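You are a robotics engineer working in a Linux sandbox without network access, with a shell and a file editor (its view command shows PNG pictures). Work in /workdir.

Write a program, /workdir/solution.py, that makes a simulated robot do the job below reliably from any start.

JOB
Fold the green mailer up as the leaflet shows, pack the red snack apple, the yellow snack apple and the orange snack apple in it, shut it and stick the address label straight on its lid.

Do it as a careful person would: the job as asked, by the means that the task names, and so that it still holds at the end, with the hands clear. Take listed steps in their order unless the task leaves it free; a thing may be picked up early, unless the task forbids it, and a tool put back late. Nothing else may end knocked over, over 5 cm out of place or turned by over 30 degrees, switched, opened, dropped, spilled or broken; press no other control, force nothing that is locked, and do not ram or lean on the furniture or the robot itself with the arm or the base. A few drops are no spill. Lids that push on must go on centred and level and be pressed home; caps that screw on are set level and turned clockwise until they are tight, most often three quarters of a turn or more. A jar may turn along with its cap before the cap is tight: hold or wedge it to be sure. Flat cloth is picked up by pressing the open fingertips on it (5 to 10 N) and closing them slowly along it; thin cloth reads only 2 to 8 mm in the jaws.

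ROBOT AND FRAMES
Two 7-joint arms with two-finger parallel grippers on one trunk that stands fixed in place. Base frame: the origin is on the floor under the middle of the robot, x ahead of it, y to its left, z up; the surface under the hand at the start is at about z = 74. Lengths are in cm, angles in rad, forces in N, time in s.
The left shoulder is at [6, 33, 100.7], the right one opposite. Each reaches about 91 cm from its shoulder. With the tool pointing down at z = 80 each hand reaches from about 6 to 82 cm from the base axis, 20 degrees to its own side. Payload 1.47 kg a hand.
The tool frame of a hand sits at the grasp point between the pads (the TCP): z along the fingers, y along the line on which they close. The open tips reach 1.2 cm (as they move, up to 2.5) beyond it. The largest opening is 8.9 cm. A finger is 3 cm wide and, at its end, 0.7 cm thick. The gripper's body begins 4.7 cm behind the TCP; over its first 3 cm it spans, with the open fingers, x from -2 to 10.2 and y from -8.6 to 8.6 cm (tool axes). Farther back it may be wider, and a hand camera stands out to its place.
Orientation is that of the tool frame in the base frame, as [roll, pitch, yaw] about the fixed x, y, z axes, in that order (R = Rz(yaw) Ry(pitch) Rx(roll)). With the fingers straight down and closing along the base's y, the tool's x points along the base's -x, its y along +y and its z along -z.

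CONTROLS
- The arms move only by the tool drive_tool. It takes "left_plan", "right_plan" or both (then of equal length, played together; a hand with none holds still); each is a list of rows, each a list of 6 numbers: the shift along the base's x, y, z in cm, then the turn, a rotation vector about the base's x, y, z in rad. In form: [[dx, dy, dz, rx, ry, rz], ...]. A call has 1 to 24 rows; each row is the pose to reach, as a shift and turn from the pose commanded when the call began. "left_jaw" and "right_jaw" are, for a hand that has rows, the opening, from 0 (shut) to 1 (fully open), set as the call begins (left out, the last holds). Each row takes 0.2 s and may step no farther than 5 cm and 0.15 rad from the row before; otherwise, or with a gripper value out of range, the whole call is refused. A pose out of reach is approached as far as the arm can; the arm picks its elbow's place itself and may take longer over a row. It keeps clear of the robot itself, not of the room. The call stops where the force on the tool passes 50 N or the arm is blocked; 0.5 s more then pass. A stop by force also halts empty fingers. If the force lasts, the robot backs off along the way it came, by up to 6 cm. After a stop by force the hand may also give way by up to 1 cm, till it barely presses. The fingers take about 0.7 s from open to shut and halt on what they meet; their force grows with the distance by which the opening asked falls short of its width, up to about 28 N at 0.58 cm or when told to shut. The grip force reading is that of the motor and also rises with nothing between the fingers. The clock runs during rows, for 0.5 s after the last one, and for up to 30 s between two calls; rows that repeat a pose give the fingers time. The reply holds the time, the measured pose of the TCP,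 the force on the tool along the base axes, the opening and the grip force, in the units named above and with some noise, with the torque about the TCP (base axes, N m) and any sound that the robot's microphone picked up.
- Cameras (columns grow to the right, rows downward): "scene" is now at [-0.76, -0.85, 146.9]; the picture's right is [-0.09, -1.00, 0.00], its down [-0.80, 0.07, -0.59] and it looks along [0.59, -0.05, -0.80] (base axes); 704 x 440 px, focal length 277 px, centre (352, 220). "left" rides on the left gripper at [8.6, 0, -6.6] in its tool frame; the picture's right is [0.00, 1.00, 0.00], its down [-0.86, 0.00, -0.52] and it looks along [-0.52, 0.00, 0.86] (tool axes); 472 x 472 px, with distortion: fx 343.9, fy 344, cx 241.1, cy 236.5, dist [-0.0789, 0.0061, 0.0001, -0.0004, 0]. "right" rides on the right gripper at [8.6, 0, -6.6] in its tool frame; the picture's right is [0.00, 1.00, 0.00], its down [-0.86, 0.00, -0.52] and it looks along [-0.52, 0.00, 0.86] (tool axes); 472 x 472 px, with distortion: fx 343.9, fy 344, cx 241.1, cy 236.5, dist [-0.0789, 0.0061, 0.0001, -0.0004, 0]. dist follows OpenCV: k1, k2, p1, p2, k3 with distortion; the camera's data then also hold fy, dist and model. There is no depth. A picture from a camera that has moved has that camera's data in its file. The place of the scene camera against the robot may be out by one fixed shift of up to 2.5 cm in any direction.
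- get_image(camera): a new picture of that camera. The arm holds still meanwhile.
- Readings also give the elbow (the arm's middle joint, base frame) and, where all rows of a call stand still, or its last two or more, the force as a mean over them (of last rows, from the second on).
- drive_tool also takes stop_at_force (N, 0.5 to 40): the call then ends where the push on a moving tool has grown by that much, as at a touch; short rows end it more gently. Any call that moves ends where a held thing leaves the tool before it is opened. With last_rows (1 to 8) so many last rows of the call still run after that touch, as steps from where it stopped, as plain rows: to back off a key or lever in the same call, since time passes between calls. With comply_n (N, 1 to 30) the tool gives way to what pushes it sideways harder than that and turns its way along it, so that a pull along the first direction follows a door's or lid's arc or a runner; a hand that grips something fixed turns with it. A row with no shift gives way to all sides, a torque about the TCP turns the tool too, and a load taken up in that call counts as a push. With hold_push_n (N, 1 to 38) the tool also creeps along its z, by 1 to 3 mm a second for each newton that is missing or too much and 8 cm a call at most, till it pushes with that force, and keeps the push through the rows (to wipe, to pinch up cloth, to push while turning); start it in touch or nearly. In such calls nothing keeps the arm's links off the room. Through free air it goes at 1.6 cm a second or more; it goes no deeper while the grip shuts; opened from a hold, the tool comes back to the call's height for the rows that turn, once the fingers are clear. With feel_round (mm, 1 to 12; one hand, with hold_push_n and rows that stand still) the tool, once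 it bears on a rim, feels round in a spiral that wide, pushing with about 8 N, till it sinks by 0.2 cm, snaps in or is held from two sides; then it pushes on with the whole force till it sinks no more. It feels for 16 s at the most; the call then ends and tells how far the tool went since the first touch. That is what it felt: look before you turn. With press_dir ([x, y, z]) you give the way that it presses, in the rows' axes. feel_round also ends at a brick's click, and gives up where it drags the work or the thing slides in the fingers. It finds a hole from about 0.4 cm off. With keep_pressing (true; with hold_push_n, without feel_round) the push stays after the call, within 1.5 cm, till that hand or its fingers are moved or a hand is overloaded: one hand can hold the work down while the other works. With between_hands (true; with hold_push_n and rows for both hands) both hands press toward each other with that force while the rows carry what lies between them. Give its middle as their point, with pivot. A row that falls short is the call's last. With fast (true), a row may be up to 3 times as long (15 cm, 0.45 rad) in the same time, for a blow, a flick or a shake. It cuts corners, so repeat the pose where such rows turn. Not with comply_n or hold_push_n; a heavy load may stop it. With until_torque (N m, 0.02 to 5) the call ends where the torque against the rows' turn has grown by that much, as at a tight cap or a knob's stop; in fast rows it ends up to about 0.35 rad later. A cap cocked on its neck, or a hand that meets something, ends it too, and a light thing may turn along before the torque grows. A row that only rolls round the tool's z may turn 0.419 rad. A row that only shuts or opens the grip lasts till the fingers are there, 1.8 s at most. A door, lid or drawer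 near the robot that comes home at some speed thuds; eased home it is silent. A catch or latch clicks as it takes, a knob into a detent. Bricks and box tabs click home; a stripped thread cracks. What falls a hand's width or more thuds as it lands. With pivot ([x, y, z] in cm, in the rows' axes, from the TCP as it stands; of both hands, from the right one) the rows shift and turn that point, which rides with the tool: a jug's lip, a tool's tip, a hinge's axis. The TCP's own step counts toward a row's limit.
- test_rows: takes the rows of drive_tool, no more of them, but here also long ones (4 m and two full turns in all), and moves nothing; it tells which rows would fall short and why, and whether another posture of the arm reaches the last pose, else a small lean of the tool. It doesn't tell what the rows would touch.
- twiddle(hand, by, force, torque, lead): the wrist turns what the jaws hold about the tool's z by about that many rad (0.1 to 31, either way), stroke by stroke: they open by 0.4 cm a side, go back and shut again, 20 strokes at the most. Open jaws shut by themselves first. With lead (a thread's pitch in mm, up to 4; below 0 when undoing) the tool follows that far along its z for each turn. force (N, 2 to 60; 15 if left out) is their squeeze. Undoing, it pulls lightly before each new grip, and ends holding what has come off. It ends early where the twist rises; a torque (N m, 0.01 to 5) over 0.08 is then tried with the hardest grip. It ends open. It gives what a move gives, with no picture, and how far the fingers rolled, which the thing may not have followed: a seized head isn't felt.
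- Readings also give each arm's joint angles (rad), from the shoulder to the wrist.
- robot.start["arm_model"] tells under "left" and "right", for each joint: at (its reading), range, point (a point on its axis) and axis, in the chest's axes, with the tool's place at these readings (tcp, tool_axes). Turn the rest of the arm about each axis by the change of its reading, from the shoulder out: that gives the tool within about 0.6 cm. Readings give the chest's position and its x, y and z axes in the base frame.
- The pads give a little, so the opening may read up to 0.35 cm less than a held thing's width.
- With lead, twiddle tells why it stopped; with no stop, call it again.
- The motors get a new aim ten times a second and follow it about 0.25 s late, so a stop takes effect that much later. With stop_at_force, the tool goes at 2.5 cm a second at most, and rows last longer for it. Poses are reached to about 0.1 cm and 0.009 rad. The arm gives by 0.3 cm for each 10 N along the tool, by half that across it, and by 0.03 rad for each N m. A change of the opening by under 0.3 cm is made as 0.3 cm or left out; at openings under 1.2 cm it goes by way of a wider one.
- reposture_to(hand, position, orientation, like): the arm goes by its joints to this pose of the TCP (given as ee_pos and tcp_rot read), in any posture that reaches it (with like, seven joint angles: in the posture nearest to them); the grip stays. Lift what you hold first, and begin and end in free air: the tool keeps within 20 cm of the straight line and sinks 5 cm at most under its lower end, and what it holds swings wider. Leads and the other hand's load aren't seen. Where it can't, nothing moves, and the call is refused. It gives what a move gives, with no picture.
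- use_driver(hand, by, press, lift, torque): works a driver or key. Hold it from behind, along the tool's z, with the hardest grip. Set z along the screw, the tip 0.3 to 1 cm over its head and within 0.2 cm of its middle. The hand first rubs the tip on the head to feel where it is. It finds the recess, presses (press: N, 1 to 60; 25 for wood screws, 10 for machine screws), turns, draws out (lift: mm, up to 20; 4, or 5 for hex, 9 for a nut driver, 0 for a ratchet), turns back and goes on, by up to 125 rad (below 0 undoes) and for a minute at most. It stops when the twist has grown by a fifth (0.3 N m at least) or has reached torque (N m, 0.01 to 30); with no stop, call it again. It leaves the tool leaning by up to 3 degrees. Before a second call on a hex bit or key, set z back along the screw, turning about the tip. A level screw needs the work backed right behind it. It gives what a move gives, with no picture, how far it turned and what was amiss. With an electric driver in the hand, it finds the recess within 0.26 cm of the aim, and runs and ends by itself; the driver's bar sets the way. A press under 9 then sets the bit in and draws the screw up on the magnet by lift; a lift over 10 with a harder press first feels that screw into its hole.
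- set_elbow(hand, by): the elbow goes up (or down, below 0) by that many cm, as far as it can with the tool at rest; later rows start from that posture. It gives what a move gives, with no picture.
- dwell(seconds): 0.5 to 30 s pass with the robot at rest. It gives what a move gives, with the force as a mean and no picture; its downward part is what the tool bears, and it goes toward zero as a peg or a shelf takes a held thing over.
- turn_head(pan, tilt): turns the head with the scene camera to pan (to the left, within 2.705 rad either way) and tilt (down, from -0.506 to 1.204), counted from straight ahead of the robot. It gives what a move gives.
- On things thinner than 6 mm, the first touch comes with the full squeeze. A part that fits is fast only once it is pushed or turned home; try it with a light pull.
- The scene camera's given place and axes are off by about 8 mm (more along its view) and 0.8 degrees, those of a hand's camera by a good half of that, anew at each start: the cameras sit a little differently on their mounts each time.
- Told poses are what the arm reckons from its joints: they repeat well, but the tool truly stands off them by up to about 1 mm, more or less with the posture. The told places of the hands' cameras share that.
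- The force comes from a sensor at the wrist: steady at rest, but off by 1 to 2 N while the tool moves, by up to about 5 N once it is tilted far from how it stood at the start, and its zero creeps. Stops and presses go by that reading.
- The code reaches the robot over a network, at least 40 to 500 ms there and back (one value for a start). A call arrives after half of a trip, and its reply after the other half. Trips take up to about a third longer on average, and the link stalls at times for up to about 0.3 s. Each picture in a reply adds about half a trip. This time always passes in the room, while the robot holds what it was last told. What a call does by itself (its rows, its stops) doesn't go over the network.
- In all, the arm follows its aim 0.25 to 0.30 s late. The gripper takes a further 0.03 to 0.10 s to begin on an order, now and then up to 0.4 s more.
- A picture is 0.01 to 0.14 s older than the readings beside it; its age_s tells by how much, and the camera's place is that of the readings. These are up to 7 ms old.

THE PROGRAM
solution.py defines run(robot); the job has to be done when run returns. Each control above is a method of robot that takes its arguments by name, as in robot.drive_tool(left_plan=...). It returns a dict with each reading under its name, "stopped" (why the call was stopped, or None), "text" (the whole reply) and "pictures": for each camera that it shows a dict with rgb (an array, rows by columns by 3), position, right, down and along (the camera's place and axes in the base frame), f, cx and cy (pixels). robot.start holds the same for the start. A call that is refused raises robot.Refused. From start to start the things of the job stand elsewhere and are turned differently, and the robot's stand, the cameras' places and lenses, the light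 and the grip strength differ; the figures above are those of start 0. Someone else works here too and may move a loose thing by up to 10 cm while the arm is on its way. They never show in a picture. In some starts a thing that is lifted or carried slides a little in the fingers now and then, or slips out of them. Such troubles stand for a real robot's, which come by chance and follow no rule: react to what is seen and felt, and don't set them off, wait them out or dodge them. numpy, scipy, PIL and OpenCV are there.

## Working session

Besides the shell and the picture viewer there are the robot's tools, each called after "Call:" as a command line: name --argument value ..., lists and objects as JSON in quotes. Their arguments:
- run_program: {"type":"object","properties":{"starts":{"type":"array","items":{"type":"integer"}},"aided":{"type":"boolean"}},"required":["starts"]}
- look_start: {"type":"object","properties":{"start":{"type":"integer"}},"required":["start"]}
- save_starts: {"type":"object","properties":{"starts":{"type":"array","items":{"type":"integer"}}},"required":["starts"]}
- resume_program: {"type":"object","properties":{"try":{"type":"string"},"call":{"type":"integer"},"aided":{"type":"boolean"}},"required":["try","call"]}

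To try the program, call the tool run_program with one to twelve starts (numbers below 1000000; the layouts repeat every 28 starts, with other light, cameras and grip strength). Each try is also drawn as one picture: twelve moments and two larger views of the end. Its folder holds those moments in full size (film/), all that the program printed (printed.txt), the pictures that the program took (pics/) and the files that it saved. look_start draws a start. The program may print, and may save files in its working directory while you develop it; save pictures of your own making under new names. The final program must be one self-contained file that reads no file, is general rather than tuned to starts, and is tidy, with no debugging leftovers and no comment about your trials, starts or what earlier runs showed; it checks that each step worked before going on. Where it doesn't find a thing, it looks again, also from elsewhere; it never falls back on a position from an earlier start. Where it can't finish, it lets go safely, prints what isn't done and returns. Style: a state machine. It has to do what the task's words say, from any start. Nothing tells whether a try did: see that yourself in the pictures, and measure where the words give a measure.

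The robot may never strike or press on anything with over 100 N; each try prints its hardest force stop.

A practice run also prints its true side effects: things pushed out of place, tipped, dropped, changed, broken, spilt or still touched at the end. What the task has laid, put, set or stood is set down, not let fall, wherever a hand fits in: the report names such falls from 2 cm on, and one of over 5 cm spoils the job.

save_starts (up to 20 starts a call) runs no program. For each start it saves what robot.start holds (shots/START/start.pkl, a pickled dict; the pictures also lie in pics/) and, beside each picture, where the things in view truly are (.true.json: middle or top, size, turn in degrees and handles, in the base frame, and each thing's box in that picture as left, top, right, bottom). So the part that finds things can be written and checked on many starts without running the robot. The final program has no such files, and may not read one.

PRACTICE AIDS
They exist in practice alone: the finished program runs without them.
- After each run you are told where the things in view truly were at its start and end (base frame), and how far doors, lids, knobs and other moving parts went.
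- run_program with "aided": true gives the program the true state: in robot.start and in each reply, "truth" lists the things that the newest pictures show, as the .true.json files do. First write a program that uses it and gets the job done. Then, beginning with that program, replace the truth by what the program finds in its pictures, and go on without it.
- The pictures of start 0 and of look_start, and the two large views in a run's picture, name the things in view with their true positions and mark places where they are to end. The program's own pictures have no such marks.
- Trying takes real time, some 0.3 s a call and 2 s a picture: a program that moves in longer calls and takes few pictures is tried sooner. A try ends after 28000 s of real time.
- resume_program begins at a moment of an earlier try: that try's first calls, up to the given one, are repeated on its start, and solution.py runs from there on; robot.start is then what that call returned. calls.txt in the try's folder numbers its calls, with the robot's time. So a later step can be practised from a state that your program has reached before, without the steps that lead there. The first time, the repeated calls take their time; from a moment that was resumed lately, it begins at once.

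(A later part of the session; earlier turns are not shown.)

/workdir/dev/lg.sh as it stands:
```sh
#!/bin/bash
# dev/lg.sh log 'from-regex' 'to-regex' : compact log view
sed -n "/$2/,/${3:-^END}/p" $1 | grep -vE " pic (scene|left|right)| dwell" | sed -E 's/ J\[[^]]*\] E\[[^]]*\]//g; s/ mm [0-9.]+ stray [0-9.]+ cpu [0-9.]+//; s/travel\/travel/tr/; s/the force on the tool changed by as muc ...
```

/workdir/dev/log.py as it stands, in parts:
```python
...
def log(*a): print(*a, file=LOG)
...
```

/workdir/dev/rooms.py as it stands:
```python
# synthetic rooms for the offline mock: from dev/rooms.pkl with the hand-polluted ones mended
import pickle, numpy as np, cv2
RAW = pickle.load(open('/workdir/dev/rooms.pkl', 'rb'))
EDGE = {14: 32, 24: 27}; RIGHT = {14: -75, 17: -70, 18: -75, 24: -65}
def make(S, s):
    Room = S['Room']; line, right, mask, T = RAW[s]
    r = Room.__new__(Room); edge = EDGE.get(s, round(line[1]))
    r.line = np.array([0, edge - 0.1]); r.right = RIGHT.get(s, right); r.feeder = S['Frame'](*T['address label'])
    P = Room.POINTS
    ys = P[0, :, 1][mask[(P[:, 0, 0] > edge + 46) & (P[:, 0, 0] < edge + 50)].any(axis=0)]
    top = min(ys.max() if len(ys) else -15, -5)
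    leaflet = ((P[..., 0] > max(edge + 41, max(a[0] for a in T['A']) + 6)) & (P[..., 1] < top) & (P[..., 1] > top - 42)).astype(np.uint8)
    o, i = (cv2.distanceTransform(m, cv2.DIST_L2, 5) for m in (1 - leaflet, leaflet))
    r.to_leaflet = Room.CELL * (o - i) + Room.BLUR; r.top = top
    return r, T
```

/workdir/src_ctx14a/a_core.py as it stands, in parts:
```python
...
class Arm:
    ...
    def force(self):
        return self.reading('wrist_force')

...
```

```bash
cd /workdir; for s in 169 191; do W=200 dev/lg.sh runs/067_start$s/log.txt '== front wall' '== right ears' | sed -E 's/\| .*lid=0//; s/ tuck=0.*//' ; echo; done; grep -n "SEE\|PLAN\|plan" runs/067_start186/log.txt | head -12 | cut -c1-400; cat dev/log.py | head -80
```

```text
== front wall call 69 t=157 apples [[57.7, -41.2], [78.9, -30.6], [44.2, -43.0]]
 71 164s lookout/tr L [-16.92 -2.66 15.42] F[0 0 0] g0.0
 72 166s lookout/tr L [-18.04 -3. 17. ] F[0 0 0] g0.0
SEE 74 (44.93,-0.76,-91.8) | back=55
 75 172s pin_base/tr R [-1.06 2.54 10.23] F[1 -1 0] g0.0
 76 174s front_wall/pin_base/press R [-1.02 2.48 1.73] F[1 0 0] g0.0
 77 175s front_wall/pin_base/press R [-1.02 2.53 1.22] F[2 -1 4] g0.0
 78 176s pin_base/press/bear R [-1.03 2.55 1.2 ] F[4 -3 11] g0.0
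 79 177s pin_base/press/bear R [-1.04 2.56 1.19] F[5 -5 15] g0.0
 80 178s pin_base/press/bear R [-1.04 2.57 1.19] F[5 -4 17] g0.0
SEE 82 (44.98,-0.69,-91.7) | back=55
 83 181s raise_front_wall/tr L [-3.19 -14.98 8.53] F[0 0 0] g0.0 r [-0.98 2.53 1.18] F[5 -4 17] g0.0
 84 183s front_wall/raise_front_wall L [-3.18 -13.94 -3.5 ] F[0 0 0] g0.0 r [-0.98 2.53 1.18] F[5 -4 17] g0.0
 85 188s front_wall/raise_front_wall L [-3.24 -5.85 4.81] F[0 -4 -1] g0.0 r [-1.06 2.95 1.22] F[2 2 14] g0.0
 86 190s front_wall/raise_front_wall L [-3.18 -13.93 6.04] F[0 0 0] g0.0 r [-1.06 2.94 1.22] F[2 2 14] g0.0
 87 194s poise_at_front_wall/tr L [-1.93 -13.67 8.92] F[0 0 0] g0.0 r [-1.06 2.93 1.22] F[2 1 14] g0.0
SEE 89 (45.45,-0.71,-91.9) | front=49 back=55
 90 195s front_wall/pin_base R [-0.95 2. 1.86] F[1 0 0] g0.0
 91 196s front_wall/pin_base/press R [-1. 4.32 1.74] F[1 0 -1] g0.0
 92 198s front_wall/pin_base/press R [-1.07 4.28 1.23] F[2 -1 4] g0.0
 93 198s pin_base/press/bear R [-1.1 4.3 1.21] F[4 -3 10] g0.0
 94 199s pin_base/press/bear R [-1.12 4.33 1.2 ] F[5 -4 15] g0.0
 95 200s pin_base/press/bear R [-1.11 4.33 1.2 ] F[4 -5 17] g0.0
 96 201s poise_at_front_wall/tr L [-1.92 -13.67 8.93] F[0 0 0] g0.0 r [-1.12 4.34 1.21] F[4 -5 17] g0.0
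 97 207s front_wall/fold_front_wall L [-1.93 -3.25 5.13] F[0 -3 1] g0.0 r [-1.17 4.56 1.21] F[2 -2 15] g0.0
 98 208s front_wall/fold_front_wall L [-1.87 -2.01 4.57] F[0 -1 3] g0.0 STOP stopped in row 5 (right hand): the force on the tool passed its limit at 50 N (the reading
TROUBLE front wall stopped in row 5 (right hand): the force on the tool passed its limit at 50 N (the readings are from after the stop); the commanded pose is now the measured one
 99 210s back_off/grip L [-1.83 -2.06 4.45] F[0 -1 3] g3.0
 100 211s back_off L [-6.73 -2.37 16.95] F[0 0 0] g3.0
 101 213s back_off/grip R [-1.11 4.51 1.4 ] F[0 0 3] g3.0
 102 216s back_off R [5.09 4.53 12.93] F[1 0 -1] g3.0
 103 219s stand_aside/tr L [-38.45 -10.02 38.19] F[0 0 0] g3.0
 105 224s stand_aside/tr R [37.43 -7.32 38.54] F[1 0 0] g3.0
SEE 107 (46.86,-1.12,-94.3) | front=60 back=48
 108 228s lookout/tr L [-18.05 -2.99 17.01] F[0 0 0] g0.0
SEE 110 (46.80,-1.11,-94.2) | front=75 back=50
 111 232s stand_aside/tr L [-38.33 -12.64 38.57] F[0 0 0] g0.0
== front wall call 111 t=232 apples [[57.7, -41.2], [78.9, -30.6], [44.2, -43.0]]
 113 236s lookout/tr L [-18.05 -2.92 17.05] F[0 0 0] g0.0
SEE 115 (46.78,-1.12,-94.2) | front=75 back=50
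 116 240s pin_base/tr R [-1.08 4.33 10.08] F[1 -1 0] g0.0
 117 241s front_wall/pin_base/press R [-1.13 4.31 1.66] F[1 0 -1] g0.0
 118 242s front_wall/pin_base/press R [-1.09 4.38 1.24] F[2 -2 5] g0.0
 119 243s pin_base/press/bear R [-1.09 4.38 1.22] F[3 -3 11] g0.0
 120 244s pin_base/press/bear R [-1.09 4.38 1.21] F[4 -4 13] g0.0
 121 246s poise_at_front_wall/tr L [-1.98 -13.7 8.88] F[0 0 0] g0.0 r [-1.09 4.39 1.21] F[4 -3 13] g0.0
 122 251s front_wall/fold_front_wall L [-1.99 -3.29 5.19] F[0 -2 1] g0.0 r [-1.14 4.48 1.2 ] F[3 -3 13] g0.0
 123 254s front_wall/fold_front_wall L [-1.96 -1.11 2.61] F[-2 -6 17] g0.0 r [-1.16 4.6 1.19] F[2 0 10] g0.0
 124 255s front_wall/fold_front_wall/bear L [-1.96 -1.06 2.52] F[-4 -7 23] g0.0 r [-1.16 4.6 1.19] F[2 0 11] g0.0
 125 256s front_wall/fold_front_wall/bear L [-1.96 -1.05 2.51] F[-4 -8 24] g0.0 r [-1.16 4.6 1.19] F[2 0 11] g0.0
 126 256s front_wall/fold_front_wall/bear L [-1.96 -1.04 2.49] F[-5 -9 26] g0.0 r [-1.16 4.6 1.19] F[2 0 11] g0.0
 127 260s front_wall/fold_front_wall L [-1.96 -10.9 11.24] F[0 0 0] g0.0 r [-1.16 4.61 1.19] F[2 -1 12] g0.0
 128 263s front_wall/fold_front_wall R [14.92 -0.78 16.5 ] F[1 0 0] g0.0
 129 265s lookout/tr L [-17.98 -2.97 17.06] F[0 0 0] g0.0
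SEE 131 (47.29,-1.10,-94.5) | front=91 back=50 RfrontE=-41 LfrontE=-41
== right ears call 131 t=265 apples [[57.7, -41.2], [78.9, -30.6], [44.2, -43.0]]

== front wall call 73 t=174 apples [[50.1, -41.9], [66.7, -38.1], [58.1, -35.2]]
 75 182s lookout/tr L [-16.88 -2.69 15.42] F[0 0 1] g0.0
 76 184s lookout/tr L [-17.96 -3. 17.04] F[0 0 0] g0.0
SEE 78 (44.58,-0.31,-92.7) | back=55
 79 191s pin_base/tr R [-1.23 2.47 10.22] F[0 0 0] g0.0
 80 192s front_wall/pin_base/press R [-1.22 2.47 1.72] F[0 0 0] g0.0
 81 194s front_wall/pin_base/press R [-1.22 2.51 1.24] F[2 -1 5] g0.0
 82 195s pin_base/press/bear R [-1.23 2.54 1.22] F[3 -3 12] g0.0
 83 196s pin_base/press/bear R [-1.25 2.56 1.21] F[5 -4 17] g0.0
 84 197s pin_base/press/bear R [-1.26 2.57 1.21] F[5 -5 19] g0.0
SEE 86 (44.66,-0.26,-92.7) | back=55
 87 201s raise_front_wall/tr L [-3.17 -14.94 8.58] F[1 0 1] g0.0 r [-1.22 2.49 1.22] F[3 -3 18] g0.0
 88 203s front_wall/raise_front_wall L [-3.17 -14. -3.44] F[1 0 1] g0.0 r [-1.23 2.49 1.22] F[3 -3 18] g0.0
 89 208s front_wall/raise_front_wall L [-3.26 -5.81 4.82] F[0 -4 1] g0.0 r [-1.26 2.88 1.2 ] F[1 1 15] g0.0
 90 211s front_wall/raise_front_wall L [-3.23 -13.95 6.05] F[1 -1 1] g0.0 r [-1.26 2.88 1.2 ] F[1 2 15] g0.0
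 91 214s poise_at_front_wall/tr L [-1.92 -13.62 8.95] F[-1 0 0] g0.0 r [-1.26 2.88 1.2 ] F[1 1 16] g0.0
SEE 93 (45.06,-0.42,-93.0) | front=50 back=55
 94 216s front_wall/pin_base R [-1.27 2. 1.81] F[0 0 0] g0.0
 95 218s front_wall/pin_base/press R [-1.17 4.3 1.7 ] F[0 0 0] g0.0
 96 219s front_wall/pin_base/press R [-1.19 4.31 1.25] F[1 -1 5] g0.0
 97 220s pin_base/press/bear R [-1.2 4.32 1.23] F[3 -3 11] g0.0
 98 221s pin_base/press/bear R [-1.23 4.33 1.22] F[5 -4 16] g0.0
 99 222s pin_base/press/bear R [-1.24 4.35 1.21] F[5 -5 18] g0.0
 100 223s poise_at_front_wall/tr L [-1.94 -13.67 8.89] F[-1 0 0] g0.0 r [-1.24 4.35 1.21] F[5 -5 19] g0.0
 101 229s front_wall/fold_front_wall L [-1.86 -3.33 5.17] F[0 -3 1] g0.0 r [-1.33 4.54 1.21] F[3 -2 16] g0.0
 102 231s front_wall/fold_front_wall L [-1.81 -1.96 4.41] F[-1 -1 3] g0.0 STOP stopped in row 6 (right hand): the force on the tool passed its limit at 50 N (the reading
TROUBLE front wall stopped in row 6 (right hand): the force on the tool passed its limit at 50 N (the readings are from after the stop); the commanded pose is now the measured one
 103 232s back_off/grip L [-1.83 -2.07 4.21] F[-1 -1 2] g3.01
 104 234s back_off L [-6.75 -2.12 16.9 ] F[0 0 0] g3.01 r [-1.31 4.65 1.38] F[1 0 4] g0.0
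 105 236s back_off/grip R [-1.41 4.7 1.42] F[0 1 5] g3.01
 106 238s back_off R [4.97 4.61 12.93] F[1 0 0] g3.01
 107 241s stand_aside/tr L [-38.04 -10.14 38.35] F[0 1 -1] g3.01
 109 246s stand_aside/tr R [37.87 -6.06 38.44] F[0 0 0] g3.01
SEE 110 (46.62,-0.72,-96.7) | front=60 back=49
 111 250s lookout/tr L [-17.97 -2.96 16.99] F[-1 0 0] g0.0
SEE 113 (46.54,-0.64,-96.7) | front=74 back=51
 114 254s stand_aside/tr L [-37.3 -14. 38.63] F[0 0 0] g0.0
== front wall call 114 t=254 apples [[50.1, -41.9], [66.7, -38.1], [58.1, -35.2]]
 116 258s lookout/tr L [-17.96 -2.94 17.08] F[-1 0 0] g0.0
SEE 118 (46.57,-0.65,-96.6) | front=72 back=51
 119 264s poise_at_lid/tr L [-18.09 18.77 17.97] F[-2 -1 1] g7.0
SEE 121 (46.59,-0.73,-96.7) | front=72 back=51
 122 267s front_wall/hold/grip_lid L [-7.49 16.57 13.35] F[-2 -1 1] g7.0
 123 269s hold/grip_lid/grip L [-6.94 16.45 13.23] F[-2 -1 2] g0.32
 124 270s front_wall/hold L [-9.38 13.99 13.24] F[-2 -1 2] g0.29
 125 272s front_wall/let_go L [-6.94 16.49 13.23] F[-2 -1 2] g0.29
 126 274s let_go/leave_lid/grip L [-6.99 16.5 13.25] F[-2 -1 2] g4.0
 127 276s front_wall/let_go/leave_lid L [-19.34 19.04 19.28] F[-2 -1 1] g4.0
 128 281s lookout/tr L [-17.98 -2.92 17.03] F[-1 0 0] g0.0
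SEE 130 (45.07,0.12,-90.1) | front=69 back=51
 131 286s pin_base/tr R [-1.1 4.34 10.13] F[0 0 0] g0.0
 132 288s front_wall/pin_base/press R [-1.09 4.47 1.72] F[0 0 0] g0.0
 133 289s front_wall/pin_base/press R [-1.08 4.42 1.23] F[2 -2 7] g0.0
 134 290s pin_base/press/bear R [-1.09 4.45 1.21] F[3 -3 11] g0.0
 135 291s pin_base/press/bear R [-1.12 4.46 1.2 ] F[4 -4 15] g0.0
 136 293s poise_at_front_wall/tr L [-1.96 -13.65 8.94] F[-1 0 0] g0.0 r [-1.13 4.47 1.2 ] F[4 -4 15] g0.0
 137 299s front_wall/fold_front_wall L [-1.88 -3.25 5.19] F[-1 -2 2] g0.0 r [-1.17 4.51 1.21] F[3 -3 14] g0.0
 138 302s front_wall/fold_front_wall L [-1.87 -1. 2.81] F[-2 -2 18] g0.0 r [-1.14 4.69 1.22] F[2 -1 13] g0.0
 139 303s front_wall/fold_front_wall/bear L [-1.86 -0.86 2.53] F[-5 -4 22] g0.0 r [-1.14 4.69 1.22] F[2 0 12] g0.0
 140 304s front_wall/fold_front_wall/bear L [-1.86 -0.85 2.5 ] F[-5 -6 26] g0.0 r [-1.14 4.69 1.22] F[2 0 12] g0.0
 141 308s front_wall/fold_front_wall L [-1.96 -10.83 11.19] F[-1 0 0] g0.0 r [-1.14 4.7 1.22] F[2 0 13] g0.0
 142 310s front_wall/fold_front_wall R [14.85 -0.7 16.55] F[1 0 0] g0.0
 143 312s lookout/tr L [-17.95 -2.92 17.03] F[0 0 0] g0.0
SEE 145 (45.75,0.22,-89.9) | front=92 back=51 RfrontE=-41 LfrontE=-41
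== right ears call 145 t=312 apples [[50.1, -41.9], [66.7, -38.1], [58.1, -35.2]]

19:SEE 17 (70.00,-12.32,82.1)   cpu 0.3 | 
40:SEE 35 (69.99,-12.35,82.1)   cpu 0.3 | 
60:SEE 52 (69.99,-12.33,82.2)   cpu 0.3 | 
80:SEE 69 (70.00,-12.31,82.3)   cpu 0.3 | 
101:SEE 87 (70.01,-12.30,82.3)   cpu 0.3 | 
121:SEE 104 (70.01,-12.28,82.3)   cpu 0.3 | 
123:PLAN edge [-0.01 31.81] right -74.5 feeder [41.53 11.21 74.  ] -101.87371194450729 None [] {'back wall': ('r', 40, -22, -90), 'front wall': ('l', 40, -22, -90), 'right ears': ('r', 42, -24, -90), 'left ears': ('l', 39, -28, -90), 'left flap': ('l', 54, -24, -110), 'left latch': ('l', 48, -16, -90), 'right flap': ('r', 51, -10, -100), 'right latch': ('r', 51, -10, -100), 'pack': ('r', 48, -10, 
168:SEE 148 (70.04,-12.51,81.9)  mm 0.231 stray 0.000 cpu 0.2 | 
178:SEE 157 (56.13,-20.72,130.1)  mm 1.375 stray 0.000 cpu 0.2 | 
185:SEE 163 (56.08,-20.60,130.3)  mm 0.140 stray 0.000 cpu 0.2 | 
195:SEE 172 (47.09,-18.36,195.9)  mm 1.555 stray 0.000 cpu 0.2 | 
202:SEE 178 (47.21,-18.35,195.5)  mm 0.096 stray 0.000 cpu 0.2 | 


# ---- dev logger (not part of the final program)
import pickle, traceback, time, base64, zlib
np.set_printoptions(precision=2, suppress=True, linewidth=200)
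SHORT = lambda n: n[13:].replace('right ', 'R').replace('left ', 'L').replace(' wall', '').replace('wall ', '').replace(' ear', 'E').replace('lid wing', 'wing').replace(' flap', '')
def KEY(k): return k if isinstance(k, str) else ('R' if k[1] > 0 else 'L') + k[0].replace(' ear', 'E')
LOG = open('log.txt', 'w', buffering=1)
def log(*a): print(*a, file=LOG)
SNAP = None
class Dev:
    def __init__(s, robot):
        s.r = robot; s.start = dict(robot.start); s.Refused = robot.Refused; s.n = 0; s.job = None; s.truth = {}; s.t = 0; s.pics = []
        if SNAP: s.start['arm_model'] = SNAP['model']; s.n = SNAP['call']
    def __getattr__(s, name):
        f = getattr(s.r, name)
        def call(**kw):
            names = [x.name for x in traceback.extract_stack() if x.name not in ('<module>', 'run', 'play', 'move', '<lambda>', 'call', 'wrapped', 'together', 'traced', '<listcomp>', '_run_code', '_run_module_as_main', 'run_path', '_run_module_code', 'g', 'ask')]
            where = '/'.join(names[-3:])
            try: rep = f(**kw)
            except s.Refused as e: log('  REFUSED', where, str(e)[:200]); raise
            s.n += 1; s.t = rep.get('time', s.t)
            for t in rep.get('truth', []) if rep.get('pictures') else []:
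                if 'now' in t: s.truth[SHORT(t['name'])] = t['now']
                if t['name'] == 'green mailer': s.truth['M'] = (*t['centre'], t['yaw'], t['tilt'])
                if t['name'] == 'snack apple': s.truth.setdefault('A', set()).add(tuple(t['centre']))
                if t['name'] == 'address label': s.truth['L'] = (*t['centre'], t['yaw'], t['tilt'])
            if name == 'get_image':
                p = rep['pictures'][kw['camera']]; s.pics.append((s.n, kw['camera'], int(np.asarray(p['rgb']).astype(np.int64).sum())))
                heard = rep['text'].partition('heard:')[2].split('\n')[0]
                log(f'  {s.n} {s.t:.0f}s ' + (f'HEARD {heard}' if heard else f'pic {kw["camera"]} {where}')); return rep
            F = s.job.eyes.box if s.job and 'x' in s.job.eyes.state else Frame(0, 0, 0); out = []
            for h in ('left', 'right'):
                if h + '_plan' in kw or kw.get('hand') == h or np.linalg.norm(rep[h + '_wrist_force']) > 4:
                    P = Pose(rep[h + '_ee_pos'], Rotation.from_euler('xyz', rep[h + '_tcp_rot']).as_matrix()); g = rep[h + '_finger_gap']
                    out.append(f"{h[0].upper() if h + '_plan' in kw else h[0]} {F.local(P.back(-tip_reach(g)).p)} F{np.round(np.array(rep[h + '_wrist_force']) @ F.R).astype(int)} g{g}" + f" J{np.round(rep[h + '_joint angles'], 1)} E{np.round(rep[h + '_elbow']).astype(int)}")
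            heard = rep['text'].partition('heard:')[2].split('\n')[0]
            log(f'  {s.n} {s.t:.0f}s {where if name == "drive_tool" else name}', *out, *(['STOP', rep['stopped'][:90]] if rep.get('stopped') else []), *(['HEARD', heard] if heard else []))
            return rep
        return call
def instrument(job, dev):
    tracks = []
    def traced(name):
        f = getattr(job.eyes, name)
        def g(*a, **kw):
            before = dict(job.eyes.state); t0 = time.process_time()
            if name != 'calibrate': dev.truth = {}
            try: return f(*a, **kw)
            finally:
                st, T = job.eyes.state, dev.truth; M = T.get('M')
                hinges = ' '.join(f"{KEY(k)}={st[k]:.0f}" + (f"/{T[KEY(k)]:.0f}" if KEY(k) in T else '') for k in MAILER.panels if abs(st[k]) > 1.5 or abs(T.get(KEY(k), 0)) > 1.5)
                err = f"err {frame_of(st).local(M[:3]).round(2)} {signed(M[3] - st['yaw']):.1f} tilt {M[4]}" if M else ''
                mm = f'mm {job.eyes.mismatch(st):.3f} stray {job.eyes.stray(st):.3f}' if job.eyes.views else ''
                log(f"SEE {dev.n} ({st['x']:.2f},{st['y']:.2f},{st['yaw']:.1f}) {err} {mm} cpu {time.process_time() - t0:.1f} | {hinges}", *([sorted(T['A'])] if 'A' in T and job.packed else []))
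                tracks.append(dict(call=dev.n, before=before, after=dict(st), truth=dict(T), args=list(a[1:]), pics=dev.pics[-len(job.eyes.views):] if name != 'calibrate' else list(dev.pics)))
                pickle.dump(tracks, open('tracks.pkl', 'wb'))
        setattr(job.eyes, name, g)
    traced('track'); traced('calibrate')
    fit0 = LABEL.fit
    def label_fit(state, spreads, views, *a):
        out, n = fit0(state, spreads, views, *a)
        if len(views) > 1:
            log('LABEL', dev.n, n, {k: round(float(out[k]), 2) for k in spreads}, 'truth', dev.truth.get('L'), dev.truth.get('M'))
            labels.append(dict(call=dev.n, before={**state, 'root': vars(state.get('root', ORIGIN))}, after={k: out[k] for k in spreads}, spreads=spreads, args=a, pics=dev.pics[-len(views):])); pickle.dump(labels, open('labels.pkl', 'wb'))
        return out, n
    labels = []; LABEL.fit = label_fit
    def wrap(name, f):
        def wrapped():
            log(f'== {name} call {dev.n} t={dev.t:.0f} apples {[a.round(1).tolist() for a in job.apples]}')
            if job.plan:
                fr = lambda b: (b.x, b.y, b.yaw)
                snap = dict(state=name, call=dev.n, model=dev.start['arm_model'], eyes=dict(job.eyes.state), 
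                            room={**{k: v for k, v in vars(job.room).items() if k not in ('feeder', 'to_leaflet')}}, leaflet=np.packbits(job.room.to_leaflet < Room.BLUR), feeder=fr(job.room.feeder),
                            holder=job.holder and job.holder.name, hold_at=job.hold_at and (fr(job.hold_at[0]), *job.hold_at[1:]), apples=job.apples, packed=job.packed, labelled=job.labelled, pinch=job.pinch and tuple(job.pinch),
                            aims={a.name: (a.aim.p, a.aim.R) for a in job.bot.arms})
                open(f'snap_{dev.n:03d}_{name.replace(" ", "_")}.txt', 'w').write(base64.b64encode(zlib.compress(pickle.dumps(snap, 4))).decode())
            if name in STOP_AT: return 'done'
            if name in JOLTS:
                log('JOLT', name); JOLTS.pop(name)(job); log('JOLTED')
            try: nxt = f()
```

```bash
cd /workdir; cat > dev/pin.py <<'E'
import re,sys,glob
rows=[]
for f in sorted(glob.glob('runs/0[456][0-9]_start*/log.txt')):
    if f[5:8]<'049': continue
    L=open(f).read().split('\n')
    for i,l in enumerate(L):
        if 'poise_at_front_wall/travel' in l and i+1<len(L) and 'front_wall/fold_front_wall' in L[i+1]:
            m=re.search(r' [rl] \[[^\]]*\] F\[([^\]]*)\] g\S+ J\[([^\]]*)\]',l)
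            if not m: continue
            Fz=int(m[1].split()[-1]); J=m[2]
            j=i+1; res=None
            while j<len(L):
                if L[j].startswith('TROUBLE'): res='STOP '+re.sub(r': the force.*','',L[j][19:]); break
                if L[j].startswith('SEE'): res=re.search(r'front=(\S+)',L[j])[1]; break
                j+=1
            prev=[x for x in L[:i] if x.startswith('SEE')][-1]
            rows.append((Fz,f.split('/')[1],re.search(r'\(([^)]*)\)',prev)[1],re.search(r'front=(\d+)',prev)[1],J,res))
for r in sorted(rows): print(*r)
E
python3 dev/pin.py
```

```text
13 067_start169 46.78,-1.12,-94.2 75 0.  0.5 0.5 2.1 1.1 0.4 1.  91
15 067_start191 45.07,0.12,-90.1 69 -0.2  0.6  0.7  2.2  0.8  0.3  1.2 92
16 049_start1 45.21,-0.21,-92.6 53 0.  0.5 0.6 2.2 1.1 0.4 1.1 92
16 053_start31 45.10,-2.44,-92.2 49  0.7  0.5 -0.3  2.2  1.4  0.7  0.9 93
16 060_start80 35.23,0.01,-93.7 47 0.4 0.3 0.2 2.4 1.6 0.4 0.7 88
16 060_start80 35.61,0.22,-93.4 88 0.5 0.3 0.2 2.4 1.6 0.4 0.7 94
17 049_start0 40.04,-0.16,-93.5 51 -0.2  0.5  0.8  2.3  1.2  0.2  0.9 92
17 049_start14 39.86,-8.54,-94.5 50 0.1 0.3 0.3 2.4 1.4 0.5 0.7 94
17 049_start7 40.04,-0.24,-93.1 59 -0.1  0.5  0.8  2.3  1.2  0.3  0.9 92
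17 049_start8 44.92,0.05,-93.1 52 -0.1  0.6  0.7  2.2  1.   0.3  1.1 92
17 050_start16 39.23,-4.42,-93.3 53 0.1 0.3 0.4 2.4 1.4 0.4 0.8 92
17 050_start8 44.88,0.12,-93.0 51 -0.1  0.6  0.7  2.2  1.   0.3  1.1 92
17 050_start9 50.25,4.86,-92.0 51 0.1 0.7 0.6 1.9 0.8 0.3 1.3 94
17 051_start39 45.84,-0.36,-91.8 51  0.6  0.5 -0.1  2.1  1.4  0.6  0.9 92
17 051_start41 44.97,0.20,-93.0 49 -0.   0.5  0.6  2.2  1.1  0.3  1.1 89
17 051_start50 34.70,-2.04,-94.0 54 -1.4 -0.6  1.9  2.5  1.8  1.   0.8 89
17 053_start29 46.85,0.05,-93.1 72 -0.1  0.6  0.6  2.1  0.9  0.3  1.2 94
17 053_start42 40.66,-5.60,-92.5 51 0.1 0.3 0.3 2.4 1.3 0.5 0.8 90
17 053_start43 50.07,0.39,-91.7 51 -0.1  0.7  0.6  2.   0.7  0.4  1.3 92
17 053_start51 45.64,-0.10,-89.9 50 -0.3  0.7  0.8  2.2  0.6  0.2  1.3 90
17 060_start65 50.91,5.16,-92.0 88 0.  0.7 0.6 1.9 0.7 0.3 1.4 95
17 060_start71 50.49,0.29,-92.6 50 -0.1  0.7  0.6  2.   0.7  0.3  1.3 90
17 060_start75 45.54,1.61,-92.0 51 -0.   0.6  0.6  2.1  1.   0.3  1.1 91
17 060_start79 45.45,-0.27,-93.2 48 -0.2  0.6  0.7  2.2  0.9  0.3  1.2 93
17 067_start169 45.45,-0.71,-91.9 49 0.  0.5 0.5 2.2 1.1 0.4 1.  STOP stopped in row 5 (right hand)
17 067_start170 35.09,-0.01,-92.2 54 0.1 0.3 0.5 2.4 1.6 0.4 0.7 89
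17 067_start173 39.96,-0.04,-92.5 50 -0.1  0.5  0.8  2.3  1.2  0.3  1.  92
17 067_start183 50.38,0.53,-92.3 50 0.1 0.6 0.4 2.  1.  0.5 1.1 94
18 049_start12 40.32,1.00,-92.4 88 0.  0.5 0.6 2.3 1.3 0.3 0.9 96
18 049_start3 44.83,-4.58,-92.1 50  2.6 -0.7 -2.2  2.3  0.5  0.2  1.4 93
18 050_start2 35.05,-0.19,-93.3 52 0.1 0.3 0.6 2.4 1.6 0.3 0.7 90
18 050_start24 35.55,-0.15,-93.5 50 0.5 0.3 0.2 2.4 1.6 0.4 0.7 88
18 050_start24 35.76,0.02,-92.7 88 0.4 0.3 0.2 2.4 1.6 0.4 0.8 95
18 051_start32 45.51,-1.89,-90.7 51 0.1 0.5 0.4 2.2 1.1 0.5 1.  94
18 051_start45 40.41,-3.63,-92.9 48 0.2 0.4 0.3 2.3 1.4 0.5 0.8 91
18 051_start46 41.70,-23.36,266.6 51 -1.   0.4  0.9  2.5  0.7  0.5  0.9 92
18 051_start48 36.46,0.46,-94.3 51 -0.1  0.5  0.8  2.4  1.5  0.2  0.8 89
18 051_start53 40.34,-0.37,-93.2 48 0.2 0.4 0.4 2.3 1.4 0.4 0.9 92
18 051_start54 45.10,-0.53,-92.8 57 0.1 0.5 0.4 2.2 1.2 0.4 1.  95
18 053_start28 40.08,-0.11,-93.1 49 -0.2  0.5  0.8  2.3  1.2  0.2  0.9 94
18 053_start37 49.87,4.75,-93.3 47 0.  0.7 0.6 2.  0.8 0.3 1.4 93
18 053_start40 40.21,0.66,-92.5 62 0.1 0.4 0.5 2.3 1.4 0.4 0.9 93
18 053_start47 45.32,0.06,-92.8 51 -0.1  0.6  0.7  2.2  1.   0.3  1.1 92
18 053_start55 45.17,7.93,-91.9 52 0.3 0.6 0.5 2.  1.1 0.3 1.2 94
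18 060_start102 39.77,-22.84,267.1 51 -1.1  0.4  1.1  2.5  0.6  0.5  0.9 93
18 060_start57 44.87,-0.59,-93.2 51 0.  0.5 0.5 2.2 1.1 0.4 1.  95
18 060_start62 36.03,-0.48,-94.3 54  0.9  0.3 -0.2  2.4  1.7  0.6  0.8 90
18 060_start64 45.89,0.92,-91.8 52 -0.1  0.6  0.7  2.1  0.9  0.3  1.2 93
18 060_start65 50.48,5.07,-92.1 51 0.  0.7 0.6 1.9 0.7 0.3 1.4 88
18 060_start70 40.25,-6.36,-93.2 59 0.1 0.3 0.3 2.4 1.4 0.5 0.8 97
18 067_start177 49.93,6.07,-92.1 50 0.1 0.7 0.6 1.9 0.8 0.3 1.4 91
18 067_start180 40.31,-0.23,-93.2 51 0.2 0.4 0.4 2.3 1.4 0.4 0.9 90
18 067_start181 45.19,-0.10,-92.6 48 -0.   0.5  0.6  2.2  1.1  0.3  1.1 90
19 049_start10 44.57,-2.26,-92.7 50  2.7 -0.7 -2.2  2.3  0.5  0.2  1.4 91
19 049_start12 40.09,0.94,-92.8 51 0.  0.5 0.6 2.3 1.3 0.3 0.9 88
19 050_start14 40.09,-8.33,-94.2 50 0.1 0.3 0.3 2.4 1.4 0.5 0.8 92
19 050_start6 35.32,0.33,-93.0 53 0.6 0.3 0.1 2.4 1.6 0.5 0.8 90
19 051_start33 40.07,-0.02,-93.3 50 0.  0.4 0.6 2.3 1.3 0.3 0.9 88/88
19 051_start33 40.60,-0.02,-92.6 88 -0.   0.5  0.6  2.3  1.3  0.3  0.9 97/95
19 051_start49 40.30,3.50,-93.2 48 0.  0.5 0.7 2.2 1.3 0.2 1.  91
19 053_start29 45.73,0.13,-90.8 51 -0.1  0.6  0.7  2.1  0.9  0.3  1.2 STOP stopped in row 7 (right hand)
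19 060_start58 34.97,-0.04,-94.3 54 0.1 0.3 0.6 2.4 1.6 0.3 0.7 90
19 067_start176 45.20,0.74,-92.4 50 0.1 0.5 0.5 2.1 1.1 0.4 1.1 93
19 067_start186 39.70,-22.75,266.5 50 -1.1  0.5  1.1  2.6  0.6  0.5  1.  96
19 067_start188 35.14,-0.31,-93.5 53 -1.3 -0.7  1.9  2.4  1.9  1.1  0.9 91
19 067_start191 45.06,-0.42,-93.0 50 -0.2  0.6  0.8  2.2  0.8  0.2  1.2 STOP stopped in row 6 (right hand)
20 051_start44 40.27,-1.84,-92.9 49 -0.   0.4  0.6  2.3  1.3  0.4  0.9 92
20 060_start63 40.13,0.70,-92.7 49 -0.1  0.5  0.7  2.3  1.2  0.2  0.9 90
20 067_start190 35.15,-0.24,-93.9 53 0.  0.3 0.6 2.4 1.6 0.3 0.7 94
21 053_start38 45.04,-2.17,-92.8 54  2.7 -0.7 -2.2  2.3  0.5  0.2  1.4 93
23 051_start46 40.35,-23.26,267.6 51 -1.1  0.5  1.1  2.5  0.6  0.5  1.  STOP stopped in row 10 (right hand)
24 051_start48 34.82,0.45,-93.7 53 -0.2  0.4  0.9  2.4  1.5  0.2  0.7 STOP stopped in row 9 (right hand)
```

```bash
cd /workdir; sed -n 80,140p dev/log.py; cat dev/mock2.py; cat dev/mockall.sh; nproc; ls runs/067_start186/snap* | head -3
```

```text
            try: nxt = f()
            except (Trouble, dev.Refused) as e: log('TROUBLE', name, e); raise
            if name == 'survey': log('PLAN edge', job.room.line, 'right', job.room.right, 'feeder', vars(job.room.feeder)['origin'], job.room.feeder.yaw, dev.truth.get('L'), sorted(dev.truth.get('A', [])), {k: (job.plan.hands[k].name[0], round(b.x), b.y, b.yaw) for k, b in job.plan.stations.items()})
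            return nxt
        return wrapped
    job.states = {k: wrap(k, f) for k, f in job.states.items()}
STOP_AT = ()
JOLTS = {}
SETUP = None
DEV_TRIES = None
def run(robot):
    dev = Dev(robot); job = dev.job = Job(dev); instrument(job, dev)
    if DEV_TRIES: job.TRIES = DEV_TRIES
    if SETUP: SETUP(job, dev)
    if SNAP:
        S = SNAP; job.eyes.state = {**job.eyes.state, **S['eyes']}
        r = job.room = Room.__new__(Room); vars(r).update(S['room']); r.feeder = Frame(*S['feeder']); sh = Room.POINTS.shape[:2]
        m = np.unpackbits(S['leaflet'])[:sh[0] * sh[1]].reshape(sh); r.to_leaflet = Room.CELL * (cv2.distanceTransform(1 - m, cv2.DIST_L2, 5) - cv2.distanceTransform(m, cv2.DIST_L2, 5)) + Room.BLUR
        job.plan = Plan(job.bot, r); job.holder = S['holder'] and getattr(job, S['holder']); job.hold_at = S['hold_at'] and (Frame(*S['hold_at'][0]), *S['hold_at'][1:])
        job.apples, job.packed, job.pinch = S['apples'], S['packed'], S['pinch'] and Pinch(*S['pinch'])
        job.labelled = S.get('labelled', False)
        for a in job.bot.arms: a.aim = Pose(*S['aims'][a.name]); a.jaw = a.gap if a.gap > 1.2 else 0
    try: job.run(*([SNAP['state']] if SNAP else []))
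    except Exception: log(traceback.format_exc()); raise
    finally:
        for c in ('scene',): job.eyes.view(c)
        log('END', dev.n, dev.t)
# whole-job kinematic mock: python3 dev/mock2.py [-v] starts...
import sys, time, pickle, traceback, collections; sys.path.insert(0, 'dev')
import rooms, numpy as np
from scipy.spatial.transform import Rotation
np.set_printoptions(precision=1, suppress=True, linewidth=170)
SRC = ''.join(open(f'src/{n}.py').read() for n in ('a_core', 'b_sight', 'c_moves', 'd_plan', 'e_job'))
VERB = '-v' in sys.argv
def one(s):
    S = {}; exec(compile(SRC, 'sol', 'exec'), S)
    Pose, spin, tb, hp, apart = S['Pose'], S['spin'], S['turn_between'], S['hand_points'], S['apart']
    room, T = rooms.make(S, s); st = pickle.load(open(f'shots/{s}/start.pkl', 'rb')); H = ('left', 'right')
    inside = []; apples = [np.array(a[:2]) for a in T['A']]; warns = collections.OrderedDict(); times = collections.OrderedDict()
    class Mock:
        class Refused(Exception): pass
        def __init__(m):
            m.start = st; m.K = {h: S['Kinematics'](st['arm_model'][h], np.array(st['chest position'])) for h in H}
            m.P = {h: Pose(st[h + '_ee_pos'], Rotation.from_euler('xyz', st[h + '_tcp_rot']).as_matrix()) for h in H}
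            m.q = {h: np.array(st[h + '_joint angles']) for h in H}; m.gap = {h: 8.89 for h in H}; m.t = 0; m.n = 0; m.pics = 0; m.held = {}
        def rep(m):
            d = {'time': round(m.t, 1), 'stopped': None, 'text': ''}
            for h in H: d.update({h + '_ee_pos': m.P[h].p, h + '_tcp_rot': Rotation.from_matrix(m.P[h].R).as_euler('xyz'), h + '_wrist_force': [0, 0, 0], h + '_finger_gap': m.gap[h], h + '_joint angles': m.q[h].copy(), h + '_elbow': m.K[h].chain(m.q[h])[1][3]})
            return d
        def reposture_to(m, hand, position, orientation, like):
            m.P[hand] = Pose(position, Rotation.from_euler('xyz', orientation).as_matrix()); m.q[hand] = np.array(like); return m.rep()
        def dwell(m, seconds): return m.rep()
        def set_elbow(m, hand, by): return m.rep()
        def drive_tool(m, **kw):
            m.n += 1; P0 = dict(m.P); names = [f.name for f in traceback.extract_stack() if f.filename == 'sol']
            where = '/'.join(n for n in names if n not in ('run', 'play', 'ask', 'move', '<lambda>', 'grip', 'approach', 'ready', 'together'))
            if 'bear' in names: return m.rep()
            n = max(len(kw.get(h + '_plan', [])) for h in H); assert n <= 24
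            def warn(k, v): 
                key = (where, k); warns[key] = min(warns.get(key, 99), v)
            for h in H:
                if h + '_jaw' in kw:
                    g = kw[h + '_jaw'] * 8.89
                    if g == 0:
                        if 'take_apple' in names:
                            i = int(np.argmin([np.linalg.norm(a - m.P[h].p[:2]) for a in apples])); m.held[h] = m.P[h].R.T @ (np.r_[apples.pop(i), 76.65] - m.P[h].p); g = 5.2
                        elif 'grip_lid' in names: g = .3
                        elif 'grip_wing' in names: g = .69
                        elif 'latch_side' in names: g = .93; job.bot.clicks += 1
                    elif h in m.held:
                        a = (m.P[h].p + m.P[h].R @ m.held.pop(h))[:2]
                        if 'park' not in names: inside.append(a)
                        if 'park' in names: apples.append(a); print('     parked', a) if VERB else 0; m.parks = getattr(m, 'parks', 0) + 1
                    m.gap[h] = g
            for i in range(n):
                for h in H:
                    if h + '_plan' not in kw: continue
                    r = np.array(kw[h + '_plan'][i]); p = Pose(P0[h].p + r[:3], spin(r[3:]) @ P0[h].R)
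                    assert np.linalg.norm(p.p - m.P[h].p) <= 5.0001 and np.linalg.norm(tb(m.P[h].R, p.R)) <= .15001, ('row too long', where, i)
                    m.P[h] = p; q, e = m.K[h].refine(p, m.q[h], 5); m.q[h] = q
                    if e > .02: warn(h[0] + ' IK', -e)
                    if '-q' in sys.argv and 'slide' in names and h == 'left': print(m.n, where[-30:], p.p, p.R[:, 0], q, round(e, 3))
                    if q[5] < .1: warn(h[0] + ' J6', q[5])
                    if abs(q[6]) > 2.98: warn(h[0] + ' J7', -abs(q[6]))
                    if abs(q[4]) > 2.9: warn(h[0] + ' J5', -abs(q[4]))
                    pts = hp(p, m.gap[h]); c = m.K[h].chain(q)[1][3:, 1].min() - 7 - room.right + 10
                    if c < 3: warn(h[0] + ' wall', c)
                    c = room.clearance(pts)
                    if c < .8 and 'peel_label' not in names: warn(h[0] + ' room', c)
                    if 'travel' in names and job.room:
                        c = apart(pts, S['MAILER'].surface(job.eyes.state))
                        if c < 1.8: warn(h[0] + ' mailer', c)
                    if apples and 'take_apple' not in names and 'set_apple_down' not in names and 'park' != names[-4]:
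                        c = apart(pts, [(*a, 76.65) for a in apples]) - 2.65
                        if c < .7: warn(h[0] + ' apple', c)
                    low = pts[pts[:, 0] > room.edge(0) - .5]
                    if len(low) and low[:, 2].min() < 73.6: warn(h[0] + ' table', low[:, 2].min() - 74)
                c = apart(*(hp(m.P[h], m.gap[h]) for h in H))
                if c < 4: warn('hands', c); VERB and print('   hands', m.n, i, round(c, 1), where, [job.eyes.box.local(m.P[h].p) for h in H])
                seg = {h: (lambda c: np.r_[np.linspace(c[3], c[4], 8), np.linspace(c[4], c[6], 4), np.linspace(c[6], m.P[h].back(8).p, 4)])(m.K[h].chain(m.q[h])[1]) for h in H}
                c = apart(*seg.values())
                if c < 14: warn('arms', c)
            dt = .2 * n * (2 if 'stop_at_force' in kw else 1) + .8; m.t += dt; times[names[2] if names[2] != '<lambda>' else names[3]] = times.get(names[2] if names[2] != '<lambda>' else names[3], 0) + dt
            return m.rep()
    m = Mock(); E = S['Eyes']; S['Arm'].bear = lambda *a: None
    class V: pass
    def view(self, c): m.pics += 1; return V()
    def track(self, arms, loose=()):
        m.pics += 1 + len(arms); self.state = {**self.state, **(self.shapes or [{}])[0]}; self.views = [V(), V()]
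        if arms: self.shapes = []
        return self.box
    E.view, E.track, E.calibrate = view, track, lambda self, v: None
    S['spot_blank'] = lambda v, st: dict(zip(('x', 'y', 'yaw'), np.array(T['green mailer'])))
    S['spot_label'] = lambda v, st: dict(zip(('x', 'y', 'yaw'), T['address label']))
    S['yellowness'] = lambda v, st, a: np.sin(37 * a[0] + 11 * a[1])
    S['spot_apples'] = lambda v, st: [a.copy() for a in apples + inside]
    S['feeder_has_left'] = lambda *a: False; S['Room'] = lambda *a: room; S['LABEL'].fit = lambda st, *a: (st, 99)
    job = S['Job'](m); t = time.time(); job.TRIES = 1; job.back_off = lambda: None
    S['print'] = lambda *a: a[0].startswith('The mailer is folded') or a[0].startswith('Not done') or print(*a)
    job.run()
    print(f'== {s}: sim {m.t:.0f}s calls {m.n} pics {m.pics} parks {getattr(m,"parks",0)} cpu {time.time()-t:.0f}s', {k: round(v) for k, v in times.items()} if VERB else '')
    if job.plan: print('    ', ' '.join(f"{k.replace('right ','R').replace('left ','L')}{job.plan.hands[k].name[0] if 'wall' in k else ''}({b.x:.0f},{b.y:.0f}{'' if b.yaw==-90 else ','+str(b.yaw)})" for k, b in job.plan.stations.items()))
    known = ('fold_front_wall: hands 3.19', 'fold_front_wall: arms 13.64', 'shut_lid: hands 3.88', 'r mailer 1.34')
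    for line in [l for l in (f'     {w}: {k} {v:.2f}' for (w, k), v in warns.items()) if not l.endswith(known)][:6]: print(line)
for s in sys.argv[1:]:
    if s[0] != '-': one(int(s))
#!/bin/bash
cd /workdir; (python3 dev/mock2.py $(seq 0 2 27) > /tmp/m0.txt 2>&1 & python3 dev/mock2.py $(seq 1 2 27) > /tmp/m1.txt 2>&1; wait)
cat /tmp/m0.txt /tmp/m1.txt | sed -E 's/^ +back wall.*(close.*)/     \1/; s/: sim.*parks/ parks/; s/ cpu.*//' | tr -s ' ' | tr '\n' ' ' | sed 's/== /\n/g' | cut -c1-260; echo
2
runs/067_start186/snap_105_slide.txt
runs/067_start186/snap_211_slide.txt
runs/067_start186/snap_233_slide.txt
```

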